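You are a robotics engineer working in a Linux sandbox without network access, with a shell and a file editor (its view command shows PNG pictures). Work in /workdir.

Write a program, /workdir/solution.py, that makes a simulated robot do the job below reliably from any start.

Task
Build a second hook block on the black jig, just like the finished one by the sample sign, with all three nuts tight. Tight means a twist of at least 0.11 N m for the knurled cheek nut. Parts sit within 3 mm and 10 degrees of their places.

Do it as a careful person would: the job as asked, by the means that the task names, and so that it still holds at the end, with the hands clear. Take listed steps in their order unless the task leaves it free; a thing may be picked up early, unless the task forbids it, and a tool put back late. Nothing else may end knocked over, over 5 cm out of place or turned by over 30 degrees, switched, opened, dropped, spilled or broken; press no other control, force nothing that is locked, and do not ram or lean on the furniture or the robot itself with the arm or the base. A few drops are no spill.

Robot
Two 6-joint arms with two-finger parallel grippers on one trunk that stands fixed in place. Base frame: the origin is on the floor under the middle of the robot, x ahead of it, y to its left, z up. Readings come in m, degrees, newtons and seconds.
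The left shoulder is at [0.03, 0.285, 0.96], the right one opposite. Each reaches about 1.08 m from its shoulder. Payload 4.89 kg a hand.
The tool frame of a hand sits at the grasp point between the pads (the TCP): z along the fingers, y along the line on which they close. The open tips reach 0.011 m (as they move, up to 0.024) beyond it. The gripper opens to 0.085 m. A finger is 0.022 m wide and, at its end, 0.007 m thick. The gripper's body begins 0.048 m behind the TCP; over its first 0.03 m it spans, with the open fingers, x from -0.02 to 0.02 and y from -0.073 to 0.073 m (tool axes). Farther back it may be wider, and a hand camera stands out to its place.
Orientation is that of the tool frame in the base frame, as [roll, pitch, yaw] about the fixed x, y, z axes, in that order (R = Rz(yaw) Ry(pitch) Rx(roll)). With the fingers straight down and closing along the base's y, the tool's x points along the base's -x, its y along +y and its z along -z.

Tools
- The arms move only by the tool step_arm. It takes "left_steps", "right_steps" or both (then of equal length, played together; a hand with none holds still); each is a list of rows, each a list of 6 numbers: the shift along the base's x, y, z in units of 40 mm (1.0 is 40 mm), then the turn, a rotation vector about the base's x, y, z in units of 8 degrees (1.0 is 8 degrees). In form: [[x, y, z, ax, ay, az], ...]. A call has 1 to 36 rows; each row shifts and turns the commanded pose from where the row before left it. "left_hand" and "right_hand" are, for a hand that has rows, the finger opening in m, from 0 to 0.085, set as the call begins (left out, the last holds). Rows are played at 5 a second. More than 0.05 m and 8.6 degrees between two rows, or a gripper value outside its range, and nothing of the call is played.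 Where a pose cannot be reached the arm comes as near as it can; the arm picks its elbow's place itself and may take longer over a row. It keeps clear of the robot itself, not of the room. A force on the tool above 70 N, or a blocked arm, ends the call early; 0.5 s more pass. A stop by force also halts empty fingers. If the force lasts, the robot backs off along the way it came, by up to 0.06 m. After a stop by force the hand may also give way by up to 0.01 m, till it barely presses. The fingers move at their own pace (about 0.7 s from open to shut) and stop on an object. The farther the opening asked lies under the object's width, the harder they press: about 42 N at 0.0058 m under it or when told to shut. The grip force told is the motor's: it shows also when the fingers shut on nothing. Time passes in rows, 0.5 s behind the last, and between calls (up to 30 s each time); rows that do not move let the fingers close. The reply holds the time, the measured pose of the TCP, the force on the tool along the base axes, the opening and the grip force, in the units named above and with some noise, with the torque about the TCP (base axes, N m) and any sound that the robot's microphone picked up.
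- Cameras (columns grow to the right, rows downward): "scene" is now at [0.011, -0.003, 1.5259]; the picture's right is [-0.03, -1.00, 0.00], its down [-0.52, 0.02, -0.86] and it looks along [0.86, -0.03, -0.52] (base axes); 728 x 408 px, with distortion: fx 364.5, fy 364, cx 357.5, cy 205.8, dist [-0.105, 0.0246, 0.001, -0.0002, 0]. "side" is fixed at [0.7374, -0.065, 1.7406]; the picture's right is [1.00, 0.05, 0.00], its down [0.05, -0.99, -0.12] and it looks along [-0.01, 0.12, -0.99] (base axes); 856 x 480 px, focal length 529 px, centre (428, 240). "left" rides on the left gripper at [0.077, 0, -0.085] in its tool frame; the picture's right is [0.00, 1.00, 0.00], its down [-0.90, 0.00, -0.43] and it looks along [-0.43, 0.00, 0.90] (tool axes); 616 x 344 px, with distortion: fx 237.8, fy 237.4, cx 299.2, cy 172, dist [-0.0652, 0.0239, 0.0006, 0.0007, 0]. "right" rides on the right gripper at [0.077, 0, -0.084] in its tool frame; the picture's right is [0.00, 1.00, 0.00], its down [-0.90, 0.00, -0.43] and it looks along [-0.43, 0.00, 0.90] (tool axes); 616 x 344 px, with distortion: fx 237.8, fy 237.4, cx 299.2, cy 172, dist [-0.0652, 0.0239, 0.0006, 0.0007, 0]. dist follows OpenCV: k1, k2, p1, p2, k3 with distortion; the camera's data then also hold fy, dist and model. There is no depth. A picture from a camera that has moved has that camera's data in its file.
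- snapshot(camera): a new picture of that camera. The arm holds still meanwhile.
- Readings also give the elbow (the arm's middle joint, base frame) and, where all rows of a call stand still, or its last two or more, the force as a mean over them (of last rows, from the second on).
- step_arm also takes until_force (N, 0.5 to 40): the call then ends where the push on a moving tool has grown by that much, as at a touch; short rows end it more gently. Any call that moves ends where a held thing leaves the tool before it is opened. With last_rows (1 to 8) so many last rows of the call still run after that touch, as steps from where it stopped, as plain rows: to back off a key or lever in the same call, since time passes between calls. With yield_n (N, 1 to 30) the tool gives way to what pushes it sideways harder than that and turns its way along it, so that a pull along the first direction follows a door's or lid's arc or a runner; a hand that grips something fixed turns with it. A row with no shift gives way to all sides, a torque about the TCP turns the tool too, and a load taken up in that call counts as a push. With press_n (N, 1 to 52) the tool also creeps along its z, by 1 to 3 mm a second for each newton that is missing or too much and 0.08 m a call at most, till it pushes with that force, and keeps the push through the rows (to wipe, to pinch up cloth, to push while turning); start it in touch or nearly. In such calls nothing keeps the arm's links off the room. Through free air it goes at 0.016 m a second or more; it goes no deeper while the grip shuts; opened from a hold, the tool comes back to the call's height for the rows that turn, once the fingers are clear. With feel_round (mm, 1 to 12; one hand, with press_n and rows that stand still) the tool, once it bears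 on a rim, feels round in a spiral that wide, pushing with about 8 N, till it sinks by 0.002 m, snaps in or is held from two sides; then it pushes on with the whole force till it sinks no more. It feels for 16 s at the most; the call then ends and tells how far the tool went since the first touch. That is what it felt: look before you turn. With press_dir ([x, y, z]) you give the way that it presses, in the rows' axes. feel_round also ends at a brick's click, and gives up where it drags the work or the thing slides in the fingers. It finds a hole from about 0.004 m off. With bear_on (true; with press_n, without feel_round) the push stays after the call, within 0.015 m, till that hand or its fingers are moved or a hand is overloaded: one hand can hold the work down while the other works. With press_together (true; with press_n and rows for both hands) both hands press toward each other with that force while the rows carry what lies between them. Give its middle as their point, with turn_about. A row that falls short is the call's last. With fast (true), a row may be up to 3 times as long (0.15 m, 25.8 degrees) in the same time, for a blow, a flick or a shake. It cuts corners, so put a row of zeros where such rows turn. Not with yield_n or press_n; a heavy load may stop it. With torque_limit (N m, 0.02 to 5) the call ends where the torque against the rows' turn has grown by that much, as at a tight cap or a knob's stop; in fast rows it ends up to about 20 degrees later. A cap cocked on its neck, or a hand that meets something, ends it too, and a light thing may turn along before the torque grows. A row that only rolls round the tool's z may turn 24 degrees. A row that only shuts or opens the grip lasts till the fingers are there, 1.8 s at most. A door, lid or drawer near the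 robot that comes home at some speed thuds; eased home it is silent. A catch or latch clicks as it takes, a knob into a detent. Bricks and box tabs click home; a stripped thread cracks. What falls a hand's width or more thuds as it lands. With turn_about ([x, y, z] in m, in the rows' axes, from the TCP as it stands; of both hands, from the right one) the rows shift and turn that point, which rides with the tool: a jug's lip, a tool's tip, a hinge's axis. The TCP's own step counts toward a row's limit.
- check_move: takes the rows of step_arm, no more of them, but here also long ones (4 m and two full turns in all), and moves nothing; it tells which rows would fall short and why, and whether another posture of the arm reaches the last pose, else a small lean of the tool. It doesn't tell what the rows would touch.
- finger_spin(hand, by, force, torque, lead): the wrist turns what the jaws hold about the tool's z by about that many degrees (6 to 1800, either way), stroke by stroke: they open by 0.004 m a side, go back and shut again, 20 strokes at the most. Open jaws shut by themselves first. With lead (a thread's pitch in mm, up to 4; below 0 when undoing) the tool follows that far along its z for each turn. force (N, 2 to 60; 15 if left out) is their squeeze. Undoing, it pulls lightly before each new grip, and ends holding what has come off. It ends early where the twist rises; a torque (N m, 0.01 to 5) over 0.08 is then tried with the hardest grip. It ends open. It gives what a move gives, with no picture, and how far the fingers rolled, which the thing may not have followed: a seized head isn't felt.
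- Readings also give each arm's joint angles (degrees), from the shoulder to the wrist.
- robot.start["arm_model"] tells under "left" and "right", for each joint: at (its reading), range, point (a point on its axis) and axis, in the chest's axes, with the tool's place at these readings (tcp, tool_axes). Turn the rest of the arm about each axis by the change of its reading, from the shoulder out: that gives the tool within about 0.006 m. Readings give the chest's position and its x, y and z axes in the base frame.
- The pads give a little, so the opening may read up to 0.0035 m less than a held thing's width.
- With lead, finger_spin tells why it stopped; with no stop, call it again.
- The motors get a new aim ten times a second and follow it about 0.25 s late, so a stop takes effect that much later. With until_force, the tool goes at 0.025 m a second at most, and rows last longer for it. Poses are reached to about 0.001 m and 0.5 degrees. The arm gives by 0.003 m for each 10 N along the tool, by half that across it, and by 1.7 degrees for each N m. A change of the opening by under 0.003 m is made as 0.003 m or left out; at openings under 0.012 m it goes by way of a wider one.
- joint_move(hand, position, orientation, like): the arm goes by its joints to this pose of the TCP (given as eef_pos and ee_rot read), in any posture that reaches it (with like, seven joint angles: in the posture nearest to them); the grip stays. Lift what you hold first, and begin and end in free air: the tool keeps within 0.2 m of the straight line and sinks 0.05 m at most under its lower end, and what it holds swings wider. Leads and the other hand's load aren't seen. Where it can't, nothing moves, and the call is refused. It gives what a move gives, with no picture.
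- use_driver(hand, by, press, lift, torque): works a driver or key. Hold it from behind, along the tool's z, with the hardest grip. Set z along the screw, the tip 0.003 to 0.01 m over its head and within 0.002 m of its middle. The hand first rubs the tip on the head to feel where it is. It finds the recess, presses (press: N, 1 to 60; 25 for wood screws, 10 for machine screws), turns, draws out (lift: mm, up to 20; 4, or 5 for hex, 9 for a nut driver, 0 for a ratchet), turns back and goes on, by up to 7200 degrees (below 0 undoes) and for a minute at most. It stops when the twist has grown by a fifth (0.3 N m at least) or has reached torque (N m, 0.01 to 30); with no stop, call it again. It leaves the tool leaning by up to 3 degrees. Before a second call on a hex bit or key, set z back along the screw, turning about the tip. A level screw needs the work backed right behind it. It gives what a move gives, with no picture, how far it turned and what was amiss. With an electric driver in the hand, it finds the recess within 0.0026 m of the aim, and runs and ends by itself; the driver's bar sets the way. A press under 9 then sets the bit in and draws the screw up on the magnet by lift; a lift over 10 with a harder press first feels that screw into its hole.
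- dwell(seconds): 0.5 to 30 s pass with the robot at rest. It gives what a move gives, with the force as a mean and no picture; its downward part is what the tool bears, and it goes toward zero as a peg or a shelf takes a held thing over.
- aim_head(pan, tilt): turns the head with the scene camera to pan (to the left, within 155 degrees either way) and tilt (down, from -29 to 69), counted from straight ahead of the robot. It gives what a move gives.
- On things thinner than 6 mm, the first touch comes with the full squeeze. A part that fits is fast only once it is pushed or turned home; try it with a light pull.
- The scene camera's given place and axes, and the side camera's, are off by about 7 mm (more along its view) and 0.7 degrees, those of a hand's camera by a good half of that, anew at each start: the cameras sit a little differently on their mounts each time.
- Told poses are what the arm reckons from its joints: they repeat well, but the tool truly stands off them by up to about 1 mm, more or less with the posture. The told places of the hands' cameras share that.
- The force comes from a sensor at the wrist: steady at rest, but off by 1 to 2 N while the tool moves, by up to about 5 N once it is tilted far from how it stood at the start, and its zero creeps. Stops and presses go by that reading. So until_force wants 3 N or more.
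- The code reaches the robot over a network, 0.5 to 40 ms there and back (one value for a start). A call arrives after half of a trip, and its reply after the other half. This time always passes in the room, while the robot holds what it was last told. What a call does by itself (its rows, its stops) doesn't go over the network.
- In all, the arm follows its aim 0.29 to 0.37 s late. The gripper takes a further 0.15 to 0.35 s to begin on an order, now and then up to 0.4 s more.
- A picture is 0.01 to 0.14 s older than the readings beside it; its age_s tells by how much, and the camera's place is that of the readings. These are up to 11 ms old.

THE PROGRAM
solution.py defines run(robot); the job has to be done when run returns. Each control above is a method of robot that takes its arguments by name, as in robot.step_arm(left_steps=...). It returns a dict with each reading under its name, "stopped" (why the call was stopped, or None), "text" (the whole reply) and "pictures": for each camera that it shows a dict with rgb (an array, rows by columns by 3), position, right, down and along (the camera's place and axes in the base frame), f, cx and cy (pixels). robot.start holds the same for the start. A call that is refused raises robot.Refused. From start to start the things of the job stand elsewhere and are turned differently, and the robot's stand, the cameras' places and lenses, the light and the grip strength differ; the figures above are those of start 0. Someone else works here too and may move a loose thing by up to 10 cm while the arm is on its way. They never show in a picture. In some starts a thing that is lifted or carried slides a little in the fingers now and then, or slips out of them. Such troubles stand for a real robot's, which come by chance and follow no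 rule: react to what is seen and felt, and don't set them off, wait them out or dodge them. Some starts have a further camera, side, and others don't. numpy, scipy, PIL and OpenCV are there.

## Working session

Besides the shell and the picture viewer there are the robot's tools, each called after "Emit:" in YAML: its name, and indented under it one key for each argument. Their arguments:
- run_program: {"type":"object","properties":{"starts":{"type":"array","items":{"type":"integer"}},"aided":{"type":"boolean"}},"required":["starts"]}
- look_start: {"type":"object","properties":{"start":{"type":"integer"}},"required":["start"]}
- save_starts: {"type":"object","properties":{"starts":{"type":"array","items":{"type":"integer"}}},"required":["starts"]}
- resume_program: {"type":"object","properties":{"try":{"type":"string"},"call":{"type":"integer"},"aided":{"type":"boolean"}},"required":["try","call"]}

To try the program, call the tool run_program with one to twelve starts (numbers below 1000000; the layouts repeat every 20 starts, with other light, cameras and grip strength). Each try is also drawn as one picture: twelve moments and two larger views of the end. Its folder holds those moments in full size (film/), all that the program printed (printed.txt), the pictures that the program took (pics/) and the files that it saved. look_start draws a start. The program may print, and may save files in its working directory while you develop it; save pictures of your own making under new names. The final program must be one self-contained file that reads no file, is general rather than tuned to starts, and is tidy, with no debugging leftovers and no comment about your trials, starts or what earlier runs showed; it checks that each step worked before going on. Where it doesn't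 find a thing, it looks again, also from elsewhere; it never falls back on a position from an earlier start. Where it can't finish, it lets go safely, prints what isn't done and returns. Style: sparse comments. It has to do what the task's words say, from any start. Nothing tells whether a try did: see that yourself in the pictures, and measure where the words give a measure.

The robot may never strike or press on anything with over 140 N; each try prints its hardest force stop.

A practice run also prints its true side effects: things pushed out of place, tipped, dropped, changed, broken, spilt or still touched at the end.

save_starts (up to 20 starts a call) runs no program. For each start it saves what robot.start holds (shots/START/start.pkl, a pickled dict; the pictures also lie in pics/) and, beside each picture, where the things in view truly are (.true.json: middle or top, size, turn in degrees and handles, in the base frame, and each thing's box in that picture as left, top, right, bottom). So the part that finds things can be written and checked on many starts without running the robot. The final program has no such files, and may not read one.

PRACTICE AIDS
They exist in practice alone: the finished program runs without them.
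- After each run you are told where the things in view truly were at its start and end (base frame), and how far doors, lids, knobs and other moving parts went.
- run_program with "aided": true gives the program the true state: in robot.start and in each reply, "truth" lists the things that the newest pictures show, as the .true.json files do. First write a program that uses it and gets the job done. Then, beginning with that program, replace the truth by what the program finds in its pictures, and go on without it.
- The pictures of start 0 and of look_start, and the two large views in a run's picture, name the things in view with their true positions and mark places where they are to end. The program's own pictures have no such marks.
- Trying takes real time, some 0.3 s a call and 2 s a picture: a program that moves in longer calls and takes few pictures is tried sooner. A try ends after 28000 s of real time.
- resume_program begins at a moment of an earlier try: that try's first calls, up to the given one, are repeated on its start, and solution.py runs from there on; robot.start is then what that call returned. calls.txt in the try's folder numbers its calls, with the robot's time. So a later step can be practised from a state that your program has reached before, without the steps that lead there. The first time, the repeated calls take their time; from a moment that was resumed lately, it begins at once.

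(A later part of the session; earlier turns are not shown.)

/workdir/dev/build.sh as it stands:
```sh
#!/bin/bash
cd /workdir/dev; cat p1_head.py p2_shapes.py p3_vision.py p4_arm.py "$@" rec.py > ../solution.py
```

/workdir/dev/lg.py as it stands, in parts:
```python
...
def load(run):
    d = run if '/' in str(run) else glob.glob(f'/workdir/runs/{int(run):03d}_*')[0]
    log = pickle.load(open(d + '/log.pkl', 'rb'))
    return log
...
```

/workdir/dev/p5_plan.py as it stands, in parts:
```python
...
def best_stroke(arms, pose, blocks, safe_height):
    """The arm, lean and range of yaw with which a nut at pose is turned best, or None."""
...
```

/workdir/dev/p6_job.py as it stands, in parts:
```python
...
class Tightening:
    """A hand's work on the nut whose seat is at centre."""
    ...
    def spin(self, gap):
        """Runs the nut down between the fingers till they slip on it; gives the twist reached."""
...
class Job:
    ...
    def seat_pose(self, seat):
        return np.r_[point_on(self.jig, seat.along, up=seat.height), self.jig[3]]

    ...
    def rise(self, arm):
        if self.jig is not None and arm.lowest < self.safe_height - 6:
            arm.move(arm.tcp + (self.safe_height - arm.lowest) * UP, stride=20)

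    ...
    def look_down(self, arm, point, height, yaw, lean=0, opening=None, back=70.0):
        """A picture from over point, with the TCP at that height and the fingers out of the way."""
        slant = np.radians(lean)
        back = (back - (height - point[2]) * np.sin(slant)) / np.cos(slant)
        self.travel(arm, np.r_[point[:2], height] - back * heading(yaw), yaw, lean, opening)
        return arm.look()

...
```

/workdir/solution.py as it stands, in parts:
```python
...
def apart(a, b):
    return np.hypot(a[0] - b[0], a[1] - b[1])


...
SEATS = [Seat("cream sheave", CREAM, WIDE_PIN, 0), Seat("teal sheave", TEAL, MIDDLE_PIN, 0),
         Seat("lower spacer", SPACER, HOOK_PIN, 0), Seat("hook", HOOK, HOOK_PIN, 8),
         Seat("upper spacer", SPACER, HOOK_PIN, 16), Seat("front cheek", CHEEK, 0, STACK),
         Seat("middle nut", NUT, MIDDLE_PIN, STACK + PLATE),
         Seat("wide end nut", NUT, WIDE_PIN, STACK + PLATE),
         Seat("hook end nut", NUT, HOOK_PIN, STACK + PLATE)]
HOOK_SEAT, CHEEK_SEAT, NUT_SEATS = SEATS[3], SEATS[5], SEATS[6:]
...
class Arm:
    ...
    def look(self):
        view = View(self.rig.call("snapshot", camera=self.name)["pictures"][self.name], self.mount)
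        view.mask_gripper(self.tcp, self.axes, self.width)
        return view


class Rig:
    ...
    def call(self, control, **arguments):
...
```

Emit:
run_program:
  starts: [212,213,214,215,216,217,218,219,236,241,247,253]

```text
start 212: the program ran to its end; ended at 1373 s after 826 calls; force stops 0; side effects: none; picture: runs/033_start212/film.png
truly, at the start (base frame, m): small cream sheave middle [0.626, 0.234, 0.772], turned 47.0 degrees; large teal sheave middle [0.869, 0.294, 0.772], turned 46.0 degrees; hook spacer middle [0.774, 0.226, 0.764], turned -102.0 degrees; red hook middle [0.704, 0.367, 0.764], turned -13.0 degrees; hook spacer middle [0.544, 0.052, 0.764], turned -60.0 degrees; front cheek middle [0.626, 0.136, 0.77], turned -133.0 degrees; knurled cheek nut middle [0.518, 0.025, 0.765], turned -151.0 degrees; knurled cheek nut middle [0.493, 0.071, 0.765], turned -88.0 degrees; knurled cheek nut middle [0.419, 0.036, 0.765], turned -33.0 degrees; kitchen scale middle [0.626, -0.251, 0.769], turned -135.0 degrees; zero button middle [0.746, -0.103, 0.783], slid to -0.0 (shut 0.0, open 0.003); broken mainspring middle [0.639, -0.113, 0.764], turned -135.0 degrees; kitchen scale tare button middle [0.526, -0.229, 0.779], slid to -0.0 (shut 0.0, open 0.002); sample sign middle [0.544, -0.127, 0.773], turned -135.0 degrees; hand tachometer middle [0.763, -0.092, 0.772], turned 33.0 degrees; finished hook block middle [0.492, -0.081, 0.779], turned -135.0 degrees
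truly, at the end (base frame, m): small cream sheave middle [0.717, 0.108, 0.788], turned 46.0 degrees; large teal sheave middle [0.684, 0.076, 0.788], turned 60.0 degrees; hook spacer middle [0.645, 0.038, 0.796], turned -41.0 degrees; red hook middle [0.63, 0.024, 0.788], turned -136.0 degrees; hook spacer middle [0.645, 0.038, 0.78], turned -59.0 degrees; front cheek middle [0.683, 0.074, 0.801], turned -136.0 degrees; knurled cheek nut middle [0.717, 0.108, 0.808], turned -136.0 degrees; knurled cheek nut middle [0.684, 0.076, 0.808], turned -90.0 degrees; knurled cheek nut middle [0.645, 0.038, 0.807], turned -167.0 degrees; kitchen scale tare button middle [0.526, -0.229, 0.779], slid to -0.0 (shut 0.0, open 0.002); kitchen scale middle [0.626, -0.251, 0.769], turned -135.0 degrees; sample sign middle [0.544, -0.127, 0.773], turned -135.0 degrees; finished hook block middle [0.492, -0.081, 0.779], turned -135.0 degrees; cheek rest middle [0.623, 0.133, 0.764], turned -133.0 degrees; broken mainspring middle [0.639, -0.113, 0.764], turned -135.0 degrees
truly, parts that move: zero button slides from 0 (shut) to 3 (open) mm: -0 at the start, -0 to -0 on the way, -0 at the end; kitchen scale tare button slides from 0 (shut) to 2 (open) mm: -0 at the start, -0 to -0 on the way, -0 at the end; tachometer spindle turns from 0 (shut) to 360 (open) degrees: -0 at the start, -0 to -0 on the way, -0 at the end; tachometer pointer turns from 0 (shut) to 270 (open) degrees: 0 at the start, 0 to 0 on the way, 0 at the end; electric motor reversing lever turns from 0 (shut) to 28 (open) degrees: 0 at the start, 0 to 0 on the way, 0 at the end; smooth black clockwork motor winding square turns from 0 (shut) to -360 (open) degrees: 0 at the start, 0 to 0 on the way, 0 at the end
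Trying again: the hook was not found
Trying again: the spacer has slid in the fingers
Trying again: a part slipped from the fingers
The hook block is built: hook end nut at 0.23 N m, middle nut at 0.22 N m, wide end nut at 0.26 N m

start 213: the program ran to its end; ended at 1879 s after 1187 calls; force stops 0; side effects: none; picture: runs/033_start213/film.png
truly, at the start (base frame, m): small cream sheave middle [0.853, 0.217, 0.772], turned -10.0 degrees; large teal sheave middle [0.807, 0.295, 0.772], turned -26.0 degrees; hook spacer middle [0.715, 0.191, 0.764], turned -117.0 degrees; red hook middle [0.67, 0.399, 0.764], turned -44.0 degrees; hook spacer middle [0.755, 0.159, 0.764], turned 13.0 degrees; front cheek middle [0.743, 0.048, 0.77], turned -93.0 degrees; knurled cheek nut middle [0.684, 0.118, 0.765], turned -36.0 degrees; knurled cheek nut middle [0.751, -0.05, 0.765], turned 12.0 degrees; knurled cheek nut middle [0.689, -0.175, 0.765], turned 96.0 degrees; finished hook block middle [0.805, -0.159, 0.779], turned -90.0 degrees; cheek rest middle [0.743, 0.044, 0.764], turned -93.0 degrees
truly, at the end (base frame, m): small cream sheave middle [0.831, 0.131, 0.788], turned -42.0 degrees; large teal sheave middle [0.83, 0.085, 0.788], turned -88.0 degrees; hook spacer middle [0.829, 0.031, 0.78], turned -120.0 degrees; red hook middle [0.829, 0.01, 0.788], turned -91.0 degrees; hook spacer middle [0.829, 0.031, 0.796], turned -62.0 degrees; front cheek middle [0.83, 0.083, 0.801], turned -92.0 degrees; knurled cheek nut middle [0.83, 0.085, 0.807], turned -174.0 degrees; knurled cheek nut middle [0.831, 0.131, 0.807], turned -119.0 degrees; knurled cheek nut middle [0.829, 0.031, 0.807], turned -35.0 degrees
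truly, parts that move: zero button slides from 0 (shut) to 3 (open) mm: -0 at the start, -0 to -0 on the way, -0 at the end; tachometer spindle turns from 0 (shut) to 360 (open) degrees: -0 at the start, -0 to -0 on the way, -0 at the end; tachometer pointer turns from 0 (shut) to 270 (open) degrees: 0 at the start, 0 to 0 on the way, 0 at the end; kitchen scale tare button slides from 0 (shut) to 2 (open) mm: -0 at the start, -0 to -0 on the way, -0 at the end; electric motor reversing lever turns from 0 (shut) to 28 (open) degrees: 0 at the start, 0 to 0 on the way, 0 at the end
Trying again: the teal sheave has been moved
The hook block is built: hook end nut at 0.14 N m, middle nut at 0.15 N m, wide end nut at 0.13 N m

start 214: the program ran to its end; ended at 1306 s after 759 calls; force stops 0; side effects: none; picture: runs/033_start214/film.png
truly, at the start (base frame, m): small cream sheave middle [0.706, 0.159, 0.772], turned -155.0 degrees; large teal sheave middle [0.913, 0.155, 0.772], turned 170.0 degrees; hook spacer middle [0.807, 0.238, 0.764], turned -132.0 degrees; red hook middle [0.871, 0.08, 0.764], turned 143.0 degrees; hook spacer middle [0.802, 0.063, 0.764], turned 1.0 degrees; front cheek middle [0.612, 0.003, 0.77], turned -131.0 degrees; knurled cheek nut middle [0.499, -0.018, 0.765], turned -140.0 degrees; knurled cheek nut middle [0.551, 0.018, 0.765], turned 177.0 degrees; knurled cheek nut middle [0.477, -0.132, 0.765], turned -9.0 degrees; kitchen scale tare button middle [0.562, -0.335, 0.779], slid to -0.0 (shut 0.0, open 0.002); sample sign middle [0.58, -0.233, 0.773], turned -135.0 degrees; kitchen scale middle [0.661, -0.357, 0.769], turned -135.0 degrees; broken mainspring middle [0.674, -0.219, 0.764], turned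 -135.0 degrees; finished hook block middle [0.528, -0.187, 0.779], turned -135.0 degrees; zero button middle [0.782, -0.209, 0.783], slid to -0.0 (shut 0.0, open 0.003); hand tachometer middle [0.798, -0.198, 0.772], turned 33.0 degrees
truly, at the end (base frame, m): small cream sheave middle [0.752, 0.001, 0.788], turned -140.0 degrees; large teal sheave middle [0.719, -0.03, 0.788], turned -176.0 degrees; hook spacer middle [0.681, -0.068, 0.78], turned -118.0 degrees; red hook middle [0.665, -0.082, 0.788], turned -136.0 degrees; hook spacer middle [0.681, -0.068, 0.796], turned 57.0 degrees; front cheek middle [0.718, -0.032, 0.801], turned -136.0 degrees; knurled cheek nut middle [0.719, -0.03, 0.808], turned -141.0 degrees; knurled cheek nut middle [0.752, 0.002, 0.808], turned 177.0 degrees; knurled cheek nut middle [0.68, -0.068, 0.807], turned -58.0 degrees; kitchen scale tare button middle [0.562, -0.335, 0.779], slid to -0.0 (shut 0.0, open 0.002); sample sign middle [0.58, -0.233, 0.773], turned -135.0 degrees; finished hook block middle [0.528, -0.187, 0.779], turned -135.0 degrees; kitchen scale middle [0.661, -0.357, 0.769], turned -135.0 degrees; broken mainspring middle [0.674, -0.219, 0.764], turned -135.0 degrees
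truly, parts that move: kitchen scale tare button slides from 0 (shut) to 2 (open) mm: -0 at the start, -0 to -0 on the way, -0 at the end; zero button slides from 0 (shut) to 3 (open) mm: -0 at the start, -0 to -0 on the way, -0 at the end; tachometer spindle turns from 0 (shut) to 360 (open) degrees: -0 at the start, -0 to -0 on the way, -0 at the end; tachometer pointer turns from 0 (shut) to 270 (open) degrees: 0 at the start, 0 to 0 on the way, 0 at the end
Trying again: the cream sheave has been moved
The hook block is built: hook end nut at 0.21 N m, middle nut at 0.26 N m, wide end nut at 0.20 N m

start 215: the program ran to its end; ended at 1321 s after 803 calls; force stops 0; side effects: none; picture: runs/033_start215/film.png
truly, at the start (base frame, m): small cream sheave middle [0.736, 0.135, 0.772], turned 132.0 degrees; large teal sheave middle [0.789, 0.258, 0.772], turned -166.0 degrees; hook spacer middle [0.567, -0.056, 0.764], turned 66.0 degrees; red hook middle [0.69, 0.194, 0.764], turned 105.0 degrees; hook spacer middle [0.85, 0.299, 0.764], turned -140.0 degrees; front cheek middle [0.587, 0.11, 0.77], turned -130.0 degrees; knurled cheek nut middle [0.471, 0.0, 0.765], turned 93.0 degrees; knurled cheek nut middle [0.595, -0.095, 0.765], turned -138.0 degrees; knurled cheek nut middle [0.406, -0.089, 0.765], turned 32.0 degrees; kitchen scale middle [0.626, -0.322, 0.769], turned -135.0 degrees; broken mainspring middle [0.639, -0.183, 0.764], turned -135.0 degrees; zero button middle [0.746, -0.173, 0.783], slid to -0.0 (shut 0.0, open 0.003); kitchen scale tare button middle [0.526, -0.3, 0.779], slid to -0.0 (shut 0.0, open 0.002); sample sign middle [0.545, -0.198, 0.773], turned -135.0 degrees; hand tachometer middle [0.763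, -0.163, 0.772], turned 33.0 degrees; finished hook block middle [0.492, -0.151, 0.779], turned -135.0 degrees
truly, at the end (base frame, m): small cream sheave middle [0.717, 0.037, 0.788], turned 133.0 degrees; large teal sheave middle [0.684, 0.005, 0.788], turned -151.0 degrees; hook spacer middle [0.645, -0.032, 0.78], turned 65.0 degrees; red hook middle [0.63, -0.047, 0.788], turned -136.0 degrees; hook spacer middle [0.645, -0.032, 0.796], turned -98.0 degrees; front cheek middle [0.682, 0.004, 0.801], turned -136.0 degrees; knurled cheek nut middle [0.684, 0.005, 0.808], turned 91.0 degrees; knurled cheek nut middle [0.645, -0.033, 0.807], turned 173.0 degrees; knurled cheek nut middle [0.717, 0.037, 0.808], turned 33.0 degrees; kitchen scale tare button middle [0.526, -0.3, 0.779], slid to -0.0 (shut 0.0, open 0.002); kitchen scale middle [0.626, -0.322, 0.769], turned -135.0 degrees; sample sign middle [0.545, -0.198, 0.773], turned -135.0 degrees; finished hook block middle [0.492, -0.151, 0.779], turned -135.0 degrees; broken mainspring middle [0.639, -0.183, 0.764], turned -135.0 degrees; cheek rest middle [0.585, 0.107, 0.764], turned -130.0 degrees; zero button middle [0.746, -0.173, 0.783], slid to -0.0 (shut 0.0, open 0.003)
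truly, parts that move: zero button slides from 0 (shut) to 3 (open) mm: -0 at the start, -0 to -0 on the way, -0 at the end; kitchen scale tare button slides from 0 (shut) to 2 (open) mm: -0 at the start, -0 to -0 on the way, -0 at the end; tachometer spindle turns from 0 (shut) to 360 (open) degrees: -0 at the start, -0 to -0 on the way, -0 at the end; tachometer pointer turns from 0 (shut) to 270 (open) degrees: 0 at the start, 0 to 0 on the way, 0 at the end; smooth black clockwork motor winding square turns from 0 (shut) to -360 (open) degrees: 0 at the start, 0 to 0 on the way, 0 at the end; electric motor reversing lever turns from 0 (shut) to 28 (open) degrees: 0 at the start, 0 to 0 on the way, 0 at the end; smooth black clockwork motor drive shaft turns from 0 (shut) to 360 (open) degrees: 0 at the start, 0 to 0 on the way, 0 at the end
Trying again: the nut has been moved
The hook block is built: hook end nut at 0.23 N m, middle nut at 0.18 N m, wide end nut at 0.25 N m

start 216: the program ran to its end; ended at 1457 s after 886 calls; force stops 0; side effects: none; picture: runs/033_start216/film.png
truly, at the start (base frame, m): small cream sheave middle [0.88, 0.007, 0.772], turned 48.0 degrees; large teal sheave middle [0.95, 0.09, 0.772], turned -82.0 degrees; hook spacer middle [0.626, -0.043, 0.764], turned -3.0 degrees; red hook middle [0.828, 0.188, 0.764], turned 51.0 degrees; hook spacer middle [0.832, 0.1, 0.764], turned 176.0 degrees; front cheek middle [0.69, 0.03, 0.77], turned -119.0 degrees; knurled cheek nut middle [0.612, -0.1, 0.765], turned 54.0 degrees; knurled cheek nut middle [0.579, -0.07, 0.765], turned -146.0 degrees; knurled cheek nut middle [0.523, -0.132, 0.765], turned -35.0 degrees; sample sign middle [0.615, -0.269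, 0.773], turned -135.0 degrees; kitchen scale tare button middle [0.597, -0.37, 0.779], slid to -0.0 (shut 0.0, open 0.002); broken mainspring middle [0.709, -0.254, 0.764], turned -135.0 degrees; kitchen scale middle [0.697, -0.392, 0.769], turned -135.0 degrees; finished hook block middle [0.563, -0.222, 0.779], turned -135.0 degrees; zero button middle [0.817, -0.244, 0.783], slid to -0.0 (shut 0.0, open 0.003); hand tachometer middle [0.834, -0.233, 0.772], turned 33.0 degrees
truly, at the end (base frame, m): small cream sheave middle [0.787, -0.034, 0.788], turned 61.0 degrees; large teal sheave middle [0.754, -0.066, 0.788], turned -49.0 degrees; hook spacer middle [0.716, -0.103, 0.78], turned -2.0 degrees; red hook middle [0.701, -0.118, 0.788], turned -135.0 degrees; hook spacer middle [0.716, -0.103, 0.796], turned -140.0 degrees; front cheek middle [0.753, -0.067, 0.801], turned -136.0 degrees; knurled cheek nut middle [0.716, -0.103, 0.807], turned 0.0 degrees; knurled cheek nut middle [0.787, -0.034, 0.808], turned -147.0 degrees; knurled cheek nut middle [0.754, -0.066, 0.808], turned -39.0 degrees; kitchen scale tare button middle [0.597, -0.37, 0.779], slid to -0.0 (shut 0.0, open 0.002); finished hook block middle [0.563, -0.222, 0.779], turned -135.0 degrees; sample sign middle [0.615, -0.269, 0.773], turned -135.0 degrees; kitchen scale middle [0.697, -0.392, 0.769], turned -135.0 degrees; broken mainspring middle [0.709, -0.254, 0.764], turned -135.0 degrees
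truly, parts that move: kitchen scale tare button slides from 0 (shut) to 2 (open) mm: -0 at the start, -0 to -0 on the way, -0 at the end; zero button slides from 0 (shut) to 3 (open) mm: -0 at the start, -0 to -0 on the way, -0 at the end; tachometer spindle turns from 0 (shut) to 360 (open) degrees: -0 at the start, -0 to -0 on the way, -0 at the end; tachometer pointer turns from 0 (shut) to 270 (open) degrees: 0 at the start, 0 to 0 on the way, 0 at the end; smooth black clockwork motor winding square turns from 0 (shut) to -360 (open) degrees: 0 at the start, 0 to 0 on the way, 0 at the end
Trying again: a part slipped from the fingers
Trying again: a part slipped from the fingers
The hook block is built: hook end nut at 0.15 N m, middle nut at 0.25 N m, wide end nut at 0.23 N m

start 217: the program ran to its end; ended at 1198 s after 719 calls; force stops 0; side effects: none; picture: runs/033_start217/film.png
truly, at the start (base frame, m): small cream sheave middle [0.569, 0.021, 0.772], turned -21.0 degrees; large teal sheave middle [0.895, 0.315, 0.772], turned 110.0 degrees; hook spacer middle [0.713, 0.33, 0.764], turned 163.0 degrees; red hook middle [0.743, 0.216, 0.764], turned -98.0 degrees; hook spacer middle [0.765, 0.151, 0.764], turned -122.0 degrees; front cheek middle [0.6, 0.19, 0.77], turned -129.0 degrees; knurled cheek nut middle [0.53, 0.101, 0.765], turned -154.0 degrees; knurled cheek nut middle [0.504, 0.061, 0.765], turned -141.0 degrees; knurled cheek nut middle [0.428, 0.029, 0.765], turned -82.0 degrees; kitchen scale tare button middle [0.526, -0.229, 0.779], slid to -0.0 (shut 0.0, open 0.002); sample sign middle [0.544, -0.127, 0.773], turned -135.0 degrees; finished hook block middle [0.492, -0.081, 0.779], turned -135.0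 degrees; broken mainspring middle [0.639, -0.113, 0.764], turned -135.0 degrees; kitchen scale middle [0.626, -0.251, 0.769], turned -135.0 degrees; zero button middle [0.746, -0.103, 0.783], slid to -0.0 (shut 0.0, open 0.003); hand tachometer middle [0.763, -0.092, 0.772], turned 33.0 degrees
truly, at the end (base frame, m): small cream sheave middle [0.716, 0.108, 0.788], turned -21.0 degrees; large teal sheave middle [0.683, 0.076, 0.788], turned 110.0 degrees; hook spacer middle [0.645, 0.038, 0.78], turned 162.0 degrees; red hook middle [0.63, 0.023, 0.788], turned -135.0 degrees; hook spacer middle [0.645, 0.038, 0.796], turned -93.0 degrees; front cheek middle [0.682, 0.074, 0.801], turned -135.0 degrees; knurled cheek nut middle [0.716, 0.108, 0.808], turned -153.0 degrees; knurled cheek nut middle [0.683, 0.076, 0.808], turned -141.0 degrees; knurled cheek nut middle [0.645, 0.038, 0.807], turned 144.0 degrees; kitchen scale tare button middle [0.526, -0.229, 0.779], slid to -0.0 (shut 0.0, open 0.002); kitchen scale middle [0.626, -0.251, 0.769], turned -135.0 degrees; cheek rest middle [0.597, 0.187, 0.764], turned -129.0 degrees; sample sign middle [0.544, -0.127, 0.773], turned -135.0 degrees; finished hook block middle [0.492, -0.081, 0.779], turned -135.0 degrees; broken mainspring middle [0.639, -0.113, 0.764], turned -135.0 degrees
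truly, parts that move: kitchen scale tare button slides from 0 (shut) to 2 (open) mm: -0 at the start, -0 to -0 on the way, -0 at the end; zero button slides from 0 (shut) to 3 (open) mm: -0 at the start, -0 to -0 on the way, -0 at the end; tachometer spindle turns from 0 (shut) to 360 (open) degrees: -0 at the start, -0 to -0 on the way, -0 at the end; tachometer pointer turns from 0 (shut) to 270 (open) degrees: 0 at the start, 0 to 0 on the way, 0 at the end; smooth black clockwork motor winding square turns from 0 (shut) to -360 (open) degrees: 0 at the start, 0 to 0 on the way, 0 at the end; outer terminal nut turns from 0 (shut) to 360 (open) degrees: -0 at the start, -0 to -0 on the way, -0 at the end; electric motor reversing lever turns from 0 (shut) to 28 (open) degrees: 0 at the start, 0 to 0 on the way, 0 at the end
The hook block is built: hook end nut at 0.16 N m, middle nut at 0.22 N m, wide end nut at 0.29 N m

start 218: the program ran to its end; ended at 1248 s after 783 calls; force stops 0; side effects: none; picture: runs/033_start218/film.png
truly, at the start (base frame, m): small cream sheave middle [0.863, 0.02, 0.772], turned -155.0 degrees; large teal sheave middle [0.996, 0.045, 0.772], turned 122.0 degrees; hook spacer middle [0.923, 0.055, 0.764], turned -116.0 degrees; red hook middle [0.808, 0.085, 0.764], turned 111.0 degrees; hook spacer middle [0.874, -0.039, 0.764], turned -87.0 degrees; front cheek middle [0.711, -0.028, 0.77], turned -125.0 degrees; knurled cheek nut middle [0.638, -0.016, 0.765], turned -13.0 degrees; knurled cheek nut middle [0.58, -0.114, 0.765], turned -86.0 degrees; knurled cheek nut middle [0.573, -0.17, 0.765], turned -92.0 degrees; finished hook block middle [0.598, -0.257, 0.779], turned -135.0 degrees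; sample sign middle [0.651, -0.304, 0.773], turned -135.0 degrees; kitchen scale tare button middle [0.632, -0.406, 0.779], slid to -0.0 (shut 0.0, open 0.002); broken mainspring middle [0.745, -0.289, 0.764], turned -135.0 degrees; kitchen scale middle [0.732, -0.428, 0.769], turned -135.0 degrees; zero button middle [0.852, -0.279, 0.783], slid to -0.0 (shut 0.0, open 0.003); pinned back cheek middle [0.788, -0.103, 0.793], turned -135.0 degrees
truly, at the end (base frame, m): small cream sheave middle [0.822, -0.069, 0.788], turned -170.0 degrees; large teal sheave middle [0.789, -0.101, 0.788], turned 121.0 degrees; hook spacer middle [0.751, -0.139, 0.796], turned -56.0 degrees; red hook middle [0.736, -0.153, 0.788], turned -136.0 degrees; hook spacer middle [0.751, -0.139, 0.78], turned -104.0 degrees; front cheek middle [0.788, -0.103, 0.801], turned -136.0 degrees; knurled cheek nut middle [0.751, -0.139, 0.807], turned -61.0 degrees; knurled cheek nut middle [0.79, -0.101, 0.808], turned -87.0 degrees; knurled cheek nut middle [0.823, -0.069, 0.808], turned -92.0 degrees; kitchen scale tare button middle [0.632, -0.406, 0.779], slid to -0.0 (shut 0.0, open 0.002); finished hook block middle [0.598, -0.257, 0.779], turned -135.0 degrees; sample sign middle [0.651, -0.304, 0.773], turned -135.0 degrees; kitchen scale middle [0.732, -0.428, 0.769], turned -135.0 degrees; broken mainspring middle [0.745, -0.289, 0.764], turned -135.0 degrees
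truly, parts that move: kitchen scale tare button slides from 0 (shut) to 2 (open) mm: -0 at the start, -0 to -0 on the way, -0 at the end; zero button slides from 0 (shut) to 3 (open) mm: -0 at the start, -0 to -0 on the way, -0 at the end; tachometer spindle turns from 0 (shut) to 360 (open) degrees: -0 at the start, -0 to -0 on the way, -0 at the end; tachometer pointer turns from 0 (shut) to 270 (open) degrees: 0 at the start, 0 to 0 on the way, 0 at the end; smooth black clockwork motor winding square turns from 0 (shut) to -360 (open) degrees: 0 at the start, 0 to 0 on the way, 0 at the end
The hook block is built: hook end nut at 0.23 N m, middle nut at 0.21 N m, wide end nut at 0.18 N m

start 219: the program ran to its end; ended at 1308 s after 768 calls; force stops 0; side effects: none; picture: runs/033_start219/film.png
truly, at the start (base frame, m): small cream sheave middle [0.563, -0.003, 0.772], turned -86.0 degrees; large teal sheave middle [0.822, 0.232, 0.772], turned 36.0 degrees; hook spacer middle [0.897, 0.223, 0.764], turned 88.0 degrees; red hook middle [0.726, 0.137, 0.764], turned -54.0 degrees; hook spacer middle [0.531, 0.041, 0.764], turned -98.0 degrees; front cheek middle [0.625, 0.089, 0.77], turned -148.0 degrees; knurled cheek nut middle [0.551, 0.104, 0.765], turned 175.0 degrees; knurled cheek nut middle [0.62, -0.117, 0.765], turned 17.0 degrees; knurled cheek nut middle [0.474, -0.067, 0.765], turned 36.0 degrees; cheek rest middle [0.622, 0.087, 0.764], turned -148.0 degrees; finished hook block middle [0.492, -0.151, 0.779], turned -135.0 degrees; sample sign middle [0.544, -0.198, 0.773], turned -135.0 degrees; kitchen scale tare button middle [0.526, -0.3, 0.779], slid to -0.0 (shut 0.0, open 0.002); broken mainspring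 middle [0.639, -0.183, 0.764], turned -135.0 degrees; pinned back cheek middle [0.682, 0.003, 0.793], turned -135.0 degrees; kitchen scale middle [0.626, -0.322, 0.769], turned -135.0 degrees
truly, at the end (base frame, m): small cream sheave middle [0.716, 0.037, 0.788], turned -90.0 degrees; large teal sheave middle [0.683, 0.005, 0.788], turned 49.0 degrees; hook spacer middle [0.644, -0.033, 0.796], turned 132.0 degrees; red hook middle [0.629, -0.047, 0.788], turned -138.0 degrees; hook spacer middle [0.644, -0.032, 0.78], turned -97.0 degrees; front cheek middle [0.682, 0.004, 0.801], turned -136.0 degrees; knurled cheek nut middle [0.716, 0.037, 0.808], turned 174.0 degrees; knurled cheek nut middle [0.644, -0.032, 0.807], turned -116.0 degrees; knurled cheek nut middle [0.683, 0.005, 0.808], turned 35.0 degrees; kitchen scale tare button middle [0.526, -0.3, 0.779], slid to -0.0 (shut 0.0, open 0.002); kitchen scale middle [0.626, -0.322, 0.769], turned -135.0 degrees; sample sign middle [0.544, -0.198, 0.773], turned -135.0 degrees; finished hook block middle [0.492, -0.151, 0.779], turned -135.0 degrees; broken mainspring middle [0.639, -0.183, 0.764], turned -135.0 degrees; cheek rest middle [0.621, 0.087, 0.764], turned -148.0 degrees; zero button middle [0.746, -0.174, 0.783], slid to -0.0 (shut 0.0, open 0.003)
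truly, parts that move: kitchen scale tare button slides from 0 (shut) to 2 (open) mm: -0 at the start, -0 to -0 on the way, -0 at the end; zero button slides from 0 (shut) to 3 (open) mm: -0 at the start, -0 to -0 on the way, -0 at the end; tachometer spindle turns from 0 (shut) to 360 (open) degrees: -0 at the start, -0 to -0 on the way, -0 at the end; tachometer pointer turns from 0 (shut) to 270 (open) degrees: 0 at the start, 0 to 0 on the way, 0 at the end; electric motor reversing lever turns from 0 (shut) to 28 (open) degrees: 0 at the start, 0 to 0 on the way, 0 at the end
Trying again: something is in the hand's way
The hook block is built: hook end nut at 0.22 N m, middle nut at 0.22 N m, wide end nut at 0.22 N m

start 236: the program ran to its end; ended at 1467 s after 925 calls; force stops 0; side effects: none; picture: runs/033_start236/film.png
truly, at the start (base frame, m): small cream sheave middle [0.88, 0.007, 0.772], turned 48.0 degrees; large teal sheave middle [0.95, 0.09, 0.772], turned -82.0 degrees; hook spacer middle [0.626, -0.043, 0.764], turned -3.0 degrees; red hook middle [0.828, 0.188, 0.764], turned 51.0 degrees; hook spacer middle [0.832, 0.1, 0.764], turned 176.0 degrees; front cheek middle [0.69, 0.03, 0.77], turned -119.0 degrees; knurled cheek nut middle [0.612, -0.1, 0.765], turned 54.0 degrees; knurled cheek nut middle [0.579, -0.07, 0.765], turned -146.0 degrees; knurled cheek nut middle [0.523, -0.132, 0.765], turned -35.0 degrees; cheek rest middle [0.688, 0.026, 0.764], turned -119.0 degrees; kitchen scale tare button middle [0.597, -0.37, 0.779], slid to -0.0 (shut 0.0, open 0.002); sample sign middle [0.615, -0.269, 0.773], turned -135.0 degrees; kitchen scale middle [0.697, -0.392, 0.769], turned -135.0 degrees;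 finished hook block middle [0.563, -0.222, 0.779], turned -135.0 degrees; broken mainspring middle [0.709, -0.254, 0.764], turned -135.0 degrees; pinned back cheek middle [0.752, -0.068, 0.793], turned -135.0 degrees
truly, at the end (base frame, m): small cream sheave middle [0.786, -0.035, 0.788], turned 62.0 degrees; large teal sheave middle [0.753, -0.067, 0.788], turned -54.0 degrees; hook spacer middle [0.715, -0.105, 0.78], turned -2.0 degrees; red hook middle [0.699, -0.119, 0.788], turned -137.0 degrees; hook spacer middle [0.714, -0.105, 0.796], turned -140.0 degrees; front cheek middle [0.751, -0.069, 0.801], turned -136.0 degrees; knurled cheek nut middle [0.714, -0.105, 0.807], turned -80.0 degrees; knurled cheek nut middle [0.786, -0.035, 0.807], turned 72.0 degrees; knurled cheek nut middle [0.753, -0.067, 0.807], turned -178.0 degrees; kitchen scale tare button middle [0.597, -0.37, 0.779], slid to -0.0 (shut 0.0, open 0.002); finished hook block middle [0.563, -0.222, 0.779], turned -135.0 degrees; sample sign middle [0.615, -0.269, 0.773], turned -135.0 degrees; kitchen scale middle [0.697, -0.392, 0.769], turned -135.0 degrees; broken mainspring middle [0.709, -0.254, 0.764], turned -135.0 degrees
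truly, parts that move: kitchen scale tare button slides from 0 (shut) to 2 (open) mm: -0 at the start, -0 to -0 on the way, -0 at the end; zero button slides from 0 (shut) to 3 (open) mm: -0 at the start, -0 to -0 on the way, -0 at the end; tachometer spindle turns from 0 (shut) to 360 (open) degrees: -0 at the start, -0 to -0 on the way, -0 at the end; tachometer pointer turns from 0 (shut) to 270 (open) degrees: 0 at the start, 0 to 0 on the way, 0 at the end; smooth black clockwork motor winding square turns from 0 (shut) to -360 (open) degrees: 0 at the start, 0 to 0 on the way, 0 at the end
The hook block is built: hook end nut at 0.21 N m, middle nut at 0.22 N m, wide end nut at 0.13 N m

start 241: the program ran to its end; ended at 1846 s after 1002 calls; force stops 0; side effects: none; picture: runs/033_start241/film.png
truly, at the start (base frame, m): small cream sheave middle [0.802, 0.266, 0.772], turned 156.0 degrees; large teal sheave middle [0.942, 0.249, 0.772], turned -145.0 degrees; hook spacer middle [0.764, 0.067, 0.764], turned 101.0 degrees; red hook middle [0.768, 0.201, 0.764], turned 91.0 degrees; hook spacer middle [0.882, 0.147, 0.764], turned -32.0 degrees; front cheek middle [0.848, 0.024, 0.77], turned -82.0 degrees; knurled cheek nut middle [0.778, -0.071, 0.765], turned -93.0 degrees; knurled cheek nut middle [0.864, -0.112, 0.765], turned 128.0 degrees; knurled cheek nut middle [0.816, -0.309, 0.765], turned -43.0 degrees; finished hook block middle [0.905, -0.259, 0.779], turned -90.0 degrees
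truly, at the end (base frame, m): small cream sheave middle [0.931, 0.032, 0.788], turned 123.0 degrees; large teal sheave middle [0.929, -0.014, 0.788], turned -177.0 degrees; hook spacer middle [0.927, -0.068, 0.78], turned 81.0 degrees; red hook middle [0.926, -0.089, 0.788], turned -92.0 degrees; hook spacer middle [0.927, -0.068, 0.796], turned -66.0 degrees; front cheek middle [0.929, -0.016, 0.801], turned -92.0 degrees; knurled cheek nut middle [0.929, -0.014, 0.808], turned -96.0 degrees; knurled cheek nut middle [0.931, 0.032, 0.808], turned 127.0 degrees; knurled cheek nut middle [0.927, -0.068, 0.807], turned -84.0 degrees
truly, parts that move: zero button slides from 0 (shut) to 3 (open) mm: -0 at the start, -0 to -0 on the way, -0 at the end; tachometer spindle turns from 0 (shut) to 360 (open) degrees: -0 at the start, -0 to -0 on the way, -0 at the end; tachometer pointer turns from 0 (shut) to 270 (open) degrees: 0 at the start, 0 to 0 on the way, 0 at the end; kitchen scale tare button slides from 0 (shut) to 2 (open) mm: -0 at the start, -0 to -0 on the way, -0 at the end; smooth black motor reversing lever turns from 0 (shut) to -20 (open) degrees: 0 at the start, 0 to 0 on the way, 0 at the end; smooth black clockwork motor winding square turns from 0 (shut) to -360 (open) degrees: 0 at the start, 0 to 0 on the way, 0 at the end
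The hook block is built: hook end nut at 0.19 N m, middle nut at 0.23 N m, wide end nut at 0.35 N m

start 247: the program ran to its end; ended at 1199 s after 713 calls; force stops 0; side effects: none; picture: runs/033_start247/film.png
truly, at the start (base frame, m): small cream sheave middle [0.87, 0.385, 0.772], turned 70.0 degrees; large teal sheave middle [0.846, 0.225, 0.772], turned 28.0 degrees; hook spacer middle [0.883, 0.326, 0.764], turned -146.0 degrees; red hook middle [0.734, 0.299, 0.764], turned 140.0 degrees; hook spacer middle [0.828, 0.308, 0.764], turned -156.0 degrees; front cheek middle [0.638, 0.234, 0.77], turned -131.0 degrees; knurled cheek nut middle [0.638, 0.152, 0.765], turned -165.0 degrees; knurled cheek nut middle [0.589, 0.078, 0.765], turned -81.0 degrees; knurled cheek nut middle [0.408, -0.031, 0.765], turned 170.0 degrees; sample sign middle [0.58, -0.092, 0.773], turned -135.0 degrees; kitchen scale tare button middle [0.561, -0.194, 0.779], slid to -0.0 (shut 0.0, open 0.002); finished hook block middle [0.528, -0.045, 0.779], turned -135.0 degrees; broken mainspring middle [0.674, -0.077, 0.764], turned -135.0 degrees; kitchen scale middle [0.661, -0.216, 0.769], turned -135.0 degrees; zero button middle [0.782, -0.067, 0.783], slid to -0.0 (shut 0.0, open 0.003); cheek rest middle [0.635, 0.231, 0.764], turned -131.0 degrees
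truly, at the end (base frame, m): small cream sheave middle [0.751, 0.142, 0.788], turned 69.0 degrees; large teal sheave middle [0.719, 0.11, 0.788], turned 42.0 degrees; hook spacer middle [0.68, 0.073, 0.78], turned -148.0 degrees; red hook middle [0.664, 0.058, 0.788], turned -136.0 degrees; hook spacer middle [0.679, 0.073, 0.796], turned -125.0 degrees; front cheek middle [0.717, 0.108, 0.801], turned -136.0 degrees; knurled cheek nut middle [0.718, 0.11, 0.807], turned 58.0 degrees; knurled cheek nut middle [0.751, 0.142, 0.807], turned 139.0 degrees; knurled cheek nut middle [0.68, 0.073, 0.807], turned 36.0 degrees; kitchen scale tare button middle [0.561, -0.194, 0.779], slid to -0.0 (shut 0.0, open 0.002); cheek rest middle [0.635, 0.231, 0.764], turned -131.0 degrees; kitchen scale middle [0.661, -0.216, 0.769], turned -135.0 degrees; sample sign middle [0.58, -0.092, 0.773], turned -135.0 degrees; finished hook block middle [0.528, -0.045, 0.779], turned -135.0 degrees
truly, parts that move: kitchen scale tare button slides from 0 (shut) to 2 (open) mm: -0 at the start, -0 to -0 on the way, -0 at the end; zero button slides from 0 (shut) to 3 (open) mm: -0 at the start, -0 to -0 on the way, -0 at the end; tachometer spindle turns from 0 (shut) to 360 (open) degrees: -0 at the start, -0 to -0 on the way, -0 at the end; tachometer pointer turns from 0 (shut) to 270 (open) degrees: 0 at the start, 0 to 0 on the way, 0 at the end; smooth black clockwork motor winding square turns from 0 (shut) to -360 (open) degrees: 0 at the start, 0 to 0 on the way, 0 at the end; electric motor reversing lever turns from 0 (shut) to 28 (open) degrees: 0 at the start, 0 to 0 on the way, 0 at the end
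Trying again: the bench was not felt where it was seen
The hook block is built: hook end nut at 0.19 N m, middle nut at 0.21 N m, wide end nut at 0.17 N m

start 253: the program ran to its end; ended at 1323 s after 862 calls; force stops 0; side effects: none; picture: runs/033_start253/film.png
truly, at the start (base frame, m): small cream sheave middle [0.853, 0.217, 0.772], turned -10.0 degrees; large teal sheave middle [0.807, 0.295, 0.772], turned -26.0 degrees; hook spacer middle [0.715, 0.191, 0.764], turned -117.0 degrees; red hook middle [0.67, 0.4, 0.764], turned -44.0 degrees; hook spacer middle [0.755, 0.159, 0.764], turned 13.0 degrees; front cheek middle [0.743, 0.048, 0.77], turned -93.0 degrees; knurled cheek nut middle [0.684, 0.118, 0.765], turned -36.0 degrees; knurled cheek nut middle [0.751, -0.05, 0.765], turned 12.0 degrees; knurled cheek nut middle [0.689, -0.175, 0.765], turned 96.0 degrees; finished hook block middle [0.805, -0.159, 0.779], turned -90.0 degrees
truly, at the end (base frame, m): small cream sheave middle [0.831, 0.133, 0.788], turned -41.0 degrees; large teal sheave middle [0.83, 0.087, 0.788], turned -89.0 degrees; hook spacer middle [0.829, 0.033, 0.78], turned -118.0 degrees; red hook middle [0.83, 0.012, 0.788], turned -89.0 degrees; hook spacer middle [0.829, 0.033, 0.796], turned -59.0 degrees; front cheek middle [0.83, 0.085, 0.801], turned -91.0 degrees; knurled cheek nut middle [0.83, 0.087, 0.808], turned -37.0 degrees; knurled cheek nut middle [0.831, 0.133, 0.808], turned 12.0 degrees; knurled cheek nut middle [0.829, 0.033, 0.807], turned 54.0 degrees
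truly, parts that move: zero button slides from 0 (shut) to 3 (open) mm: -0 at the start, -0 to -0 on the way, -0 at the end; tachometer spindle turns from 0 (shut) to 360 (open) degrees: -0 at the start, -0 to -0 on the way, -0 at the end; tachometer pointer turns from 0 (shut) to 270 (open) degrees: 0 at the start, 0 to 0 on the way, 0 at the end; kitchen scale tare button slides from 0 (shut) to 2 (open) mm: -0 at the start, -0 to -0 on the way, -0 at the end; smooth black motor reversing lever turns from 0 (shut) to -20 (open) degrees: 0 at the start, 0 to 0 on the way, 0 at the end; outer terminal nut turns from 0 (shut) to 360 (open) degrees: -0 at the start, -0 to -0 on the way, -0 at the end
The hook block is built: hook end nut at 0.22 N m, middle nut at 0.22 N m, wide end nut at 0.18 N m
```

```bash
cd /workdir; cmp solution.py dev/old/final_a.py && echo same; tail -1 runs/033_start213/calls.txt; tail -1 runs/033_start236/calls.txt; python3 - <<'E'
import json,glob
f=sorted(glob.glob('/workdir/shots/*/pics/*scene*.true.json'))[0]
d=json.load(open(f)); d=d if isinstance(d,list) else next(v for v in d.values() if isinstance(v,list))
print([x for x in d if 'nut' in json.dumps(x)][:1])
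E
grep -n "truth" dev/ex*.py dev/base.py | head -5
```

```text
same
1187 1879.3 s step_arm
925 1466.7 s step_arm
[{'name': 'knurled cheek nut', 'centre': [0.874, -0.188, 0.765], 'size': [0.02, 0.02, 0.01], 'yaw': -73.0, 'tilt': 0, 'foot_top_z': [0.76, 0.77], 'box': [406, 266, 412, 272]}]
dev/ex1.py:4:    for t in robot.start['truth']:
dev/ex1.py:6:    print(robot.start['truth'][:2])
dev/ex3.py:4:    for t in robot.start['truth']:
dev/ex4.py:9:        arm.look(); dbg([(t['name'],t['centre'],t['yaw']) for t in rig.state['truth'] if t['name'] in ('knurled cheek nut','iron assembly jig','front cheek') and t['centre'][0]>0.7])
dev/ex5.py:8:            n = [(x['centre'][2], x['yaw'], x.get('tilt')) for x in rig.state['truth'] if x['name'] in ('knurled cheek nut', 'front cheek') and apart(1000*np.array(x['centre']), tcp) < (20 if 'nut' in x['name'] else 100)]
```

```bash
cd /workdir/dev; cmp ../solution.py old/final_a.py && echo same; cat > extight.py <<'E'
SPIN = True
def _truth(self, arm, name):
    arm.look()
    return [t for t in self.rig.state['truth'] if t['name'] == name]
def _build(self):
    self.rig.call('snapshot', camera='scene')
    cheek = [t for t in self.rig.state['truth'] if t['name'] == 'front cheek'][0]
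    self.jig = np.r_[1000 * np.array(cheek['centre'][:2]), 776.0, cheek['yaw'] % 360]
    self.done = list(SEATS)
    for arm in self.rig.arms: arm.bench = 760.0
    for seat in NUT_SEATS:
        pose = self.seat_pose(seat)
        blocks = [b for b in self.blocks() if apart(b, pose) > 1 or b[5] > 12]
        stroke = best_stroke(self.rig.arms, pose, blocks, self.safe_height)
        arm, lean, first, last = stroke
        self.look_down(arm, pose, self.jig[2] + 75, (first + last) / 2, lean, 12, 55)
        def state():
            arm.look(); T = self.rig.state['truth']
            nut = min((t for t in T if 'cheek nut' in t['name']), key=lambda t: apart(1000 * np.array(t['centre']), pose))
            c = [t for t in T if t['name'] == 'front cheek']
            return nut, (c[0]['yaw'] if c else None)
        nut, cy = state()
        centre = np.r_[1000 * np.array(nut['centre'][:2]), pose[2]]
        work = Tightening(stroke, centre)
        felt, twist = [], work.twist
        work.twist = lambda: felt.append(twist()) or felt[-1]
        work.spin(0)
        after, cy2 = state()
        top = sorted(felt)[len(felt) // 2:]
        print(seat.name, 'n', len(felt), 'median', round(np.median(felt), 3), 'upper half', round(np.mean(top), 3), 'max', round(max(felt), 3),
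              'nut yaw', nut['yaw'], '->', after['yaw'], 'cheek', cy, '->', cy2)
        self.rise(arm)
Job.build = _build
E
./build.sh p5_plan.py p6_job.py extight.py; python3 -c "import ast;ast.parse(open('../solution.py').read())"
```

```text
same
```

Emit:
resume_program:
  try: "033_start213"
  call: 1187
  aided: true

```text
start 213: the program ran to its end; ended at 2154 s after 211 calls; force stops 0; side effects: none; picture: runs/034_start213/film.png
truly, at the start (base frame, m): small cream sheave middle [0.853, 0.217, 0.772], turned -10.0 degrees; large teal sheave middle [0.807, 0.295, 0.772], turned -26.0 degrees; hook spacer middle [0.715, 0.191, 0.764], turned -117.0 degrees; red hook middle [0.67, 0.399, 0.764], turned -44.0 degrees; hook spacer middle [0.755, 0.159, 0.764], turned 13.0 degrees; front cheek middle [0.743, 0.048, 0.77], turned -93.0 degrees; knurled cheek nut middle [0.684, 0.118, 0.765], turned -36.0 degrees; knurled cheek nut middle [0.751, -0.05, 0.765], turned 12.0 degrees; knurled cheek nut middle [0.689, -0.175, 0.765], turned 96.0 degrees; finished hook block middle [0.805, -0.159, 0.779], turned -90.0 degrees; cheek rest middle [0.743, 0.044, 0.764], turned -93.0 degrees
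truly, at the end (base frame, m): small cream sheave middle [0.831, 0.131, 0.788], turned -42.0 degrees; large teal sheave middle [0.83, 0.085, 0.788], turned -88.0 degrees; hook spacer middle [0.829, 0.031, 0.78], turned -120.0 degrees; red hook middle [0.829, 0.01, 0.788], turned -91.0 degrees; hook spacer middle [0.829, 0.031, 0.796], turned -62.0 degrees; front cheek middle [0.83, 0.083, 0.801], turned -92.0 degrees; knurled cheek nut middle [0.83, 0.085, 0.807], turned -174.0 degrees; knurled cheek nut middle [0.831, 0.131, 0.807], turned -120.0 degrees; knurled cheek nut middle [0.829, 0.031, 0.807], turned -37.0 degrees
truly, parts that move: zero button slides from 0 (shut) to 3 (open) mm: -0 at the start, -0 to -0 on the way, -0 at the end; tachometer spindle turns from 0 (shut) to 360 (open) degrees: -0 at the start, -0 to -0 on the way, -0 at the end; kitchen scale tare button slides from 0 (shut) to 2 (open) mm: -0 at the start, -0 to -0 on the way, -0 at the end; electric motor reversing lever turns from 0 (shut) to 28 (open) degrees: 0 at the start, 0 to 0 on the way, 0 at the end; tachometer pointer turns from 0 (shut) to 270 (open) degrees: 0 at the start, 0 to 0 on the way, 0 at the end
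middle nut n 20 median 0.098 upper half 0.116 max 0.139 nut yaw -174.0 -> -174.0 cheek -92.0 -> -92.0
wide end nut n 24 median 0.104 upper half 0.118 max 0.145 nut yaw -119.0 -> -120.0 cheek -92.0 -> -92.0
hook end nut n 24 median 0.107 upper half 0.125 max 0.151 nut yaw -35.0 -> -37.0 cheek -92.0 -> -92.0
The hook block is built: 
cpu 1.3
```

Emit:
resume_program:
  try: "033_start236"
  call: 925
  aided: true

```text
start 236: the program ran to its end; ended at 1724 s after 190 calls; force stops 0; side effects: none; picture: runs/035_start236/film.png
truly, at the start (base frame, m): small cream sheave middle [0.88, 0.007, 0.772], turned 48.0 degrees; large teal sheave middle [0.95, 0.09, 0.772], turned -82.0 degrees; hook spacer middle [0.626, -0.043, 0.764], turned -3.0 degrees; red hook middle [0.828, 0.188, 0.764], turned 51.0 degrees; hook spacer middle [0.832, 0.1, 0.764], turned 176.0 degrees; front cheek middle [0.69, 0.03, 0.77], turned -119.0 degrees; knurled cheek nut middle [0.612, -0.1, 0.765], turned 54.0 degrees; knurled cheek nut middle [0.579, -0.07, 0.765], turned -146.0 degrees; knurled cheek nut middle [0.523, -0.132, 0.765], turned -35.0 degrees; cheek rest middle [0.688, 0.026, 0.764], turned -119.0 degrees; kitchen scale tare button middle [0.597, -0.37, 0.779], slid to -0.0 (shut 0.0, open 0.002); sample sign middle [0.615, -0.269, 0.773], turned -135.0 degrees; kitchen scale middle [0.697, -0.392, 0.769], turned -135.0 degrees; finished hook block middle [0.563, -0.222, 0.779], turned -135.0 degrees; broken mainspring middle [0.709, -0.254, 0.764], turned -135.0 degrees; pinned back cheek middle [0.752, -0.068, 0.793], turned -135.0 degrees
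truly, at the end (base frame, m): small cream sheave middle [0.787, -0.034, 0.788], turned 62.0 degrees; large teal sheave middle [0.754, -0.066, 0.788], turned -53.0 degrees; hook spacer middle [0.716, -0.105, 0.78], turned -1.0 degrees; red hook middle [0.7, -0.119, 0.788], turned -136.0 degrees; hook spacer middle [0.715, -0.105, 0.796], turned -139.0 degrees; front cheek middle [0.752, -0.068, 0.801], turned -135.0 degrees; knurled cheek nut middle [0.716, -0.105, 0.807], turned -80.0 degrees; knurled cheek nut middle [0.787, -0.034, 0.807], turned 73.0 degrees; knurled cheek nut middle [0.754, -0.067, 0.807], turned -180.0 degrees; kitchen scale tare button middle [0.597, -0.37, 0.779], slid to -0.0 (shut 0.0, open 0.002); finished hook block middle [0.563, -0.222, 0.779], turned -135.0 degrees; sample sign middle [0.615, -0.269, 0.773], turned -135.0 degrees; kitchen scale middle [0.697, -0.392, 0.769], turned -135.0 degrees; broken mainspring middle [0.709, -0.254, 0.764], turned -135.0 degrees
truly, parts that move: kitchen scale tare button slides from 0 (shut) to 2 (open) mm: -0 at the start, -0 to -0 on the way, -0 at the end; zero button slides from 0 (shut) to 3 (open) mm: -0 at the start, -0 to -0 on the way, -0 at the end; tachometer spindle turns from 0 (shut) to 360 (open) degrees: -0 at the start, -0 to -0 on the way, -0 at the end; tachometer pointer turns from 0 (shut) to 270 (open) degrees: 0 at the start, 0 to 0 on the way, 0 at the end
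middle nut n 34 median 0.076 upper half 0.094 max 0.111 nut yaw -178.0 -> 180.0 cheek -136.0 -> -136.0
wide end nut n 29 median 0.082 upper half 0.096 max 0.112 nut yaw 73.0 -> 72.0 cheek -136.0 -> -136.0
hook end nut n 31 median 0.083 upper half 0.101 max 0.122 nut yaw -79.0 -> -80.0 cheek -136.0 -> -135.0
The hook block is built: 
cpu 1.6
```

```bash
cd /workdir; cp dev/old/final_a.py solution.py; cmp solution.py runs/033_start213/solution.py && echo "final restored"
```

```text
final restored
```

```bash
cd /workdir; cmp solution.py dev/old/final_a.py && echo "final in place"; cat dev/tight.py; cat > /tmp/fam.py <<'E'
import glob,pickle,os,numpy as np
for d in sorted(glob.glob('/workdir/runs/0*')):
    f=d+'/log.pkl'
    if not os.path.exists(f) or not os.path.exists(d+'/dbg.txt'): continue
    if 'TIGHT' not in open(d+'/dbg.txt').read() and 'spin' not in open(d+'/dbg.txt').read(): continue
    log=pickle.load(open(f,'rb'))
    T=[o['truth'] for _,_,o in log if o.get('truth')]
    if not T: continue
    last={}
    for t in T:
        for x in t:
            if 'cheek nut' in x['name'] and x['centre'][2]>0.8: last[(round(x['centre'][0]*50),round(x['centre'][1]*50))]=(x['centre'][2],x['yaw'],x.get('foot_top_z'))
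    print(d[14:],list(last.values())[:4])
E
python3 /tmp/fam.py | cut -c1-200
```

```text
final in place
import sys,re,glob,json
import numpy as np
for d in sorted(glob.glob('/workdir/runs/'+sys.argv[1])):
    out=[]; cur=''; sp=[]; pr=[]; tot=0
    def flush():
        global cur,sp,pr,tot
        if sp: cur+=f" S{tot}:{max(sp[-20:])*10:.0f}/{sum(s>0.7 for s in sp)}"
        if pr: cur+=" P"+','.join(f'{p*10:.0f}' for p in pr[-3:])+f'({len(pr)})'
        sp=[];pr=[];tot=0
    for l in open(d+'/dbg.txt'):
        if m:=re.search(r'=== stroke (\w+).* nut (\w+) (\d+)',l): flush(); out.append(cur); cur=f'{m[1][:1]}{m[2][0]}{m[3]}'
        elif m:=re.search(r'nut top (\S+)',l): flush(); cur+=f' g{float(m[1]):.1f}'
        elif m:=re.search(r'\] spin (\S+) (\S+)',l):
            if pr: flush()
            tot+=int(m[1]); sp.append(float(m[2]))
        elif m:=re.search(r'\] press (\S+)',l): pr.append(float(m[1]))
    flush(); out.append(cur); print(d[-8:].strip('_'),' | '.join(out[1:]))
014_start3 [(0.808, 143.0, [0.803, 0.813])]
031_start121 [(0.808, -94.0, [0.803, 0.813]), (0.808, 128.0, [0.803, 0.813]), (0.827, -43.0, [0.822, 0.832]), (0.807, -81.0, [0.802, 0.812])]
034_start213 [(0.807, -174.0, [0.802, 0.812]), (0.807, -120.0, [0.802, 0.812]), (0.807, -37.0, [0.802, 0.812])]
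035_start236 [(0.807, -80.0, [0.802, 0.812]), (0.807, 73.0, [0.802, 0.812]), (0.807, -180.0, [0.802, 0.812])]
```

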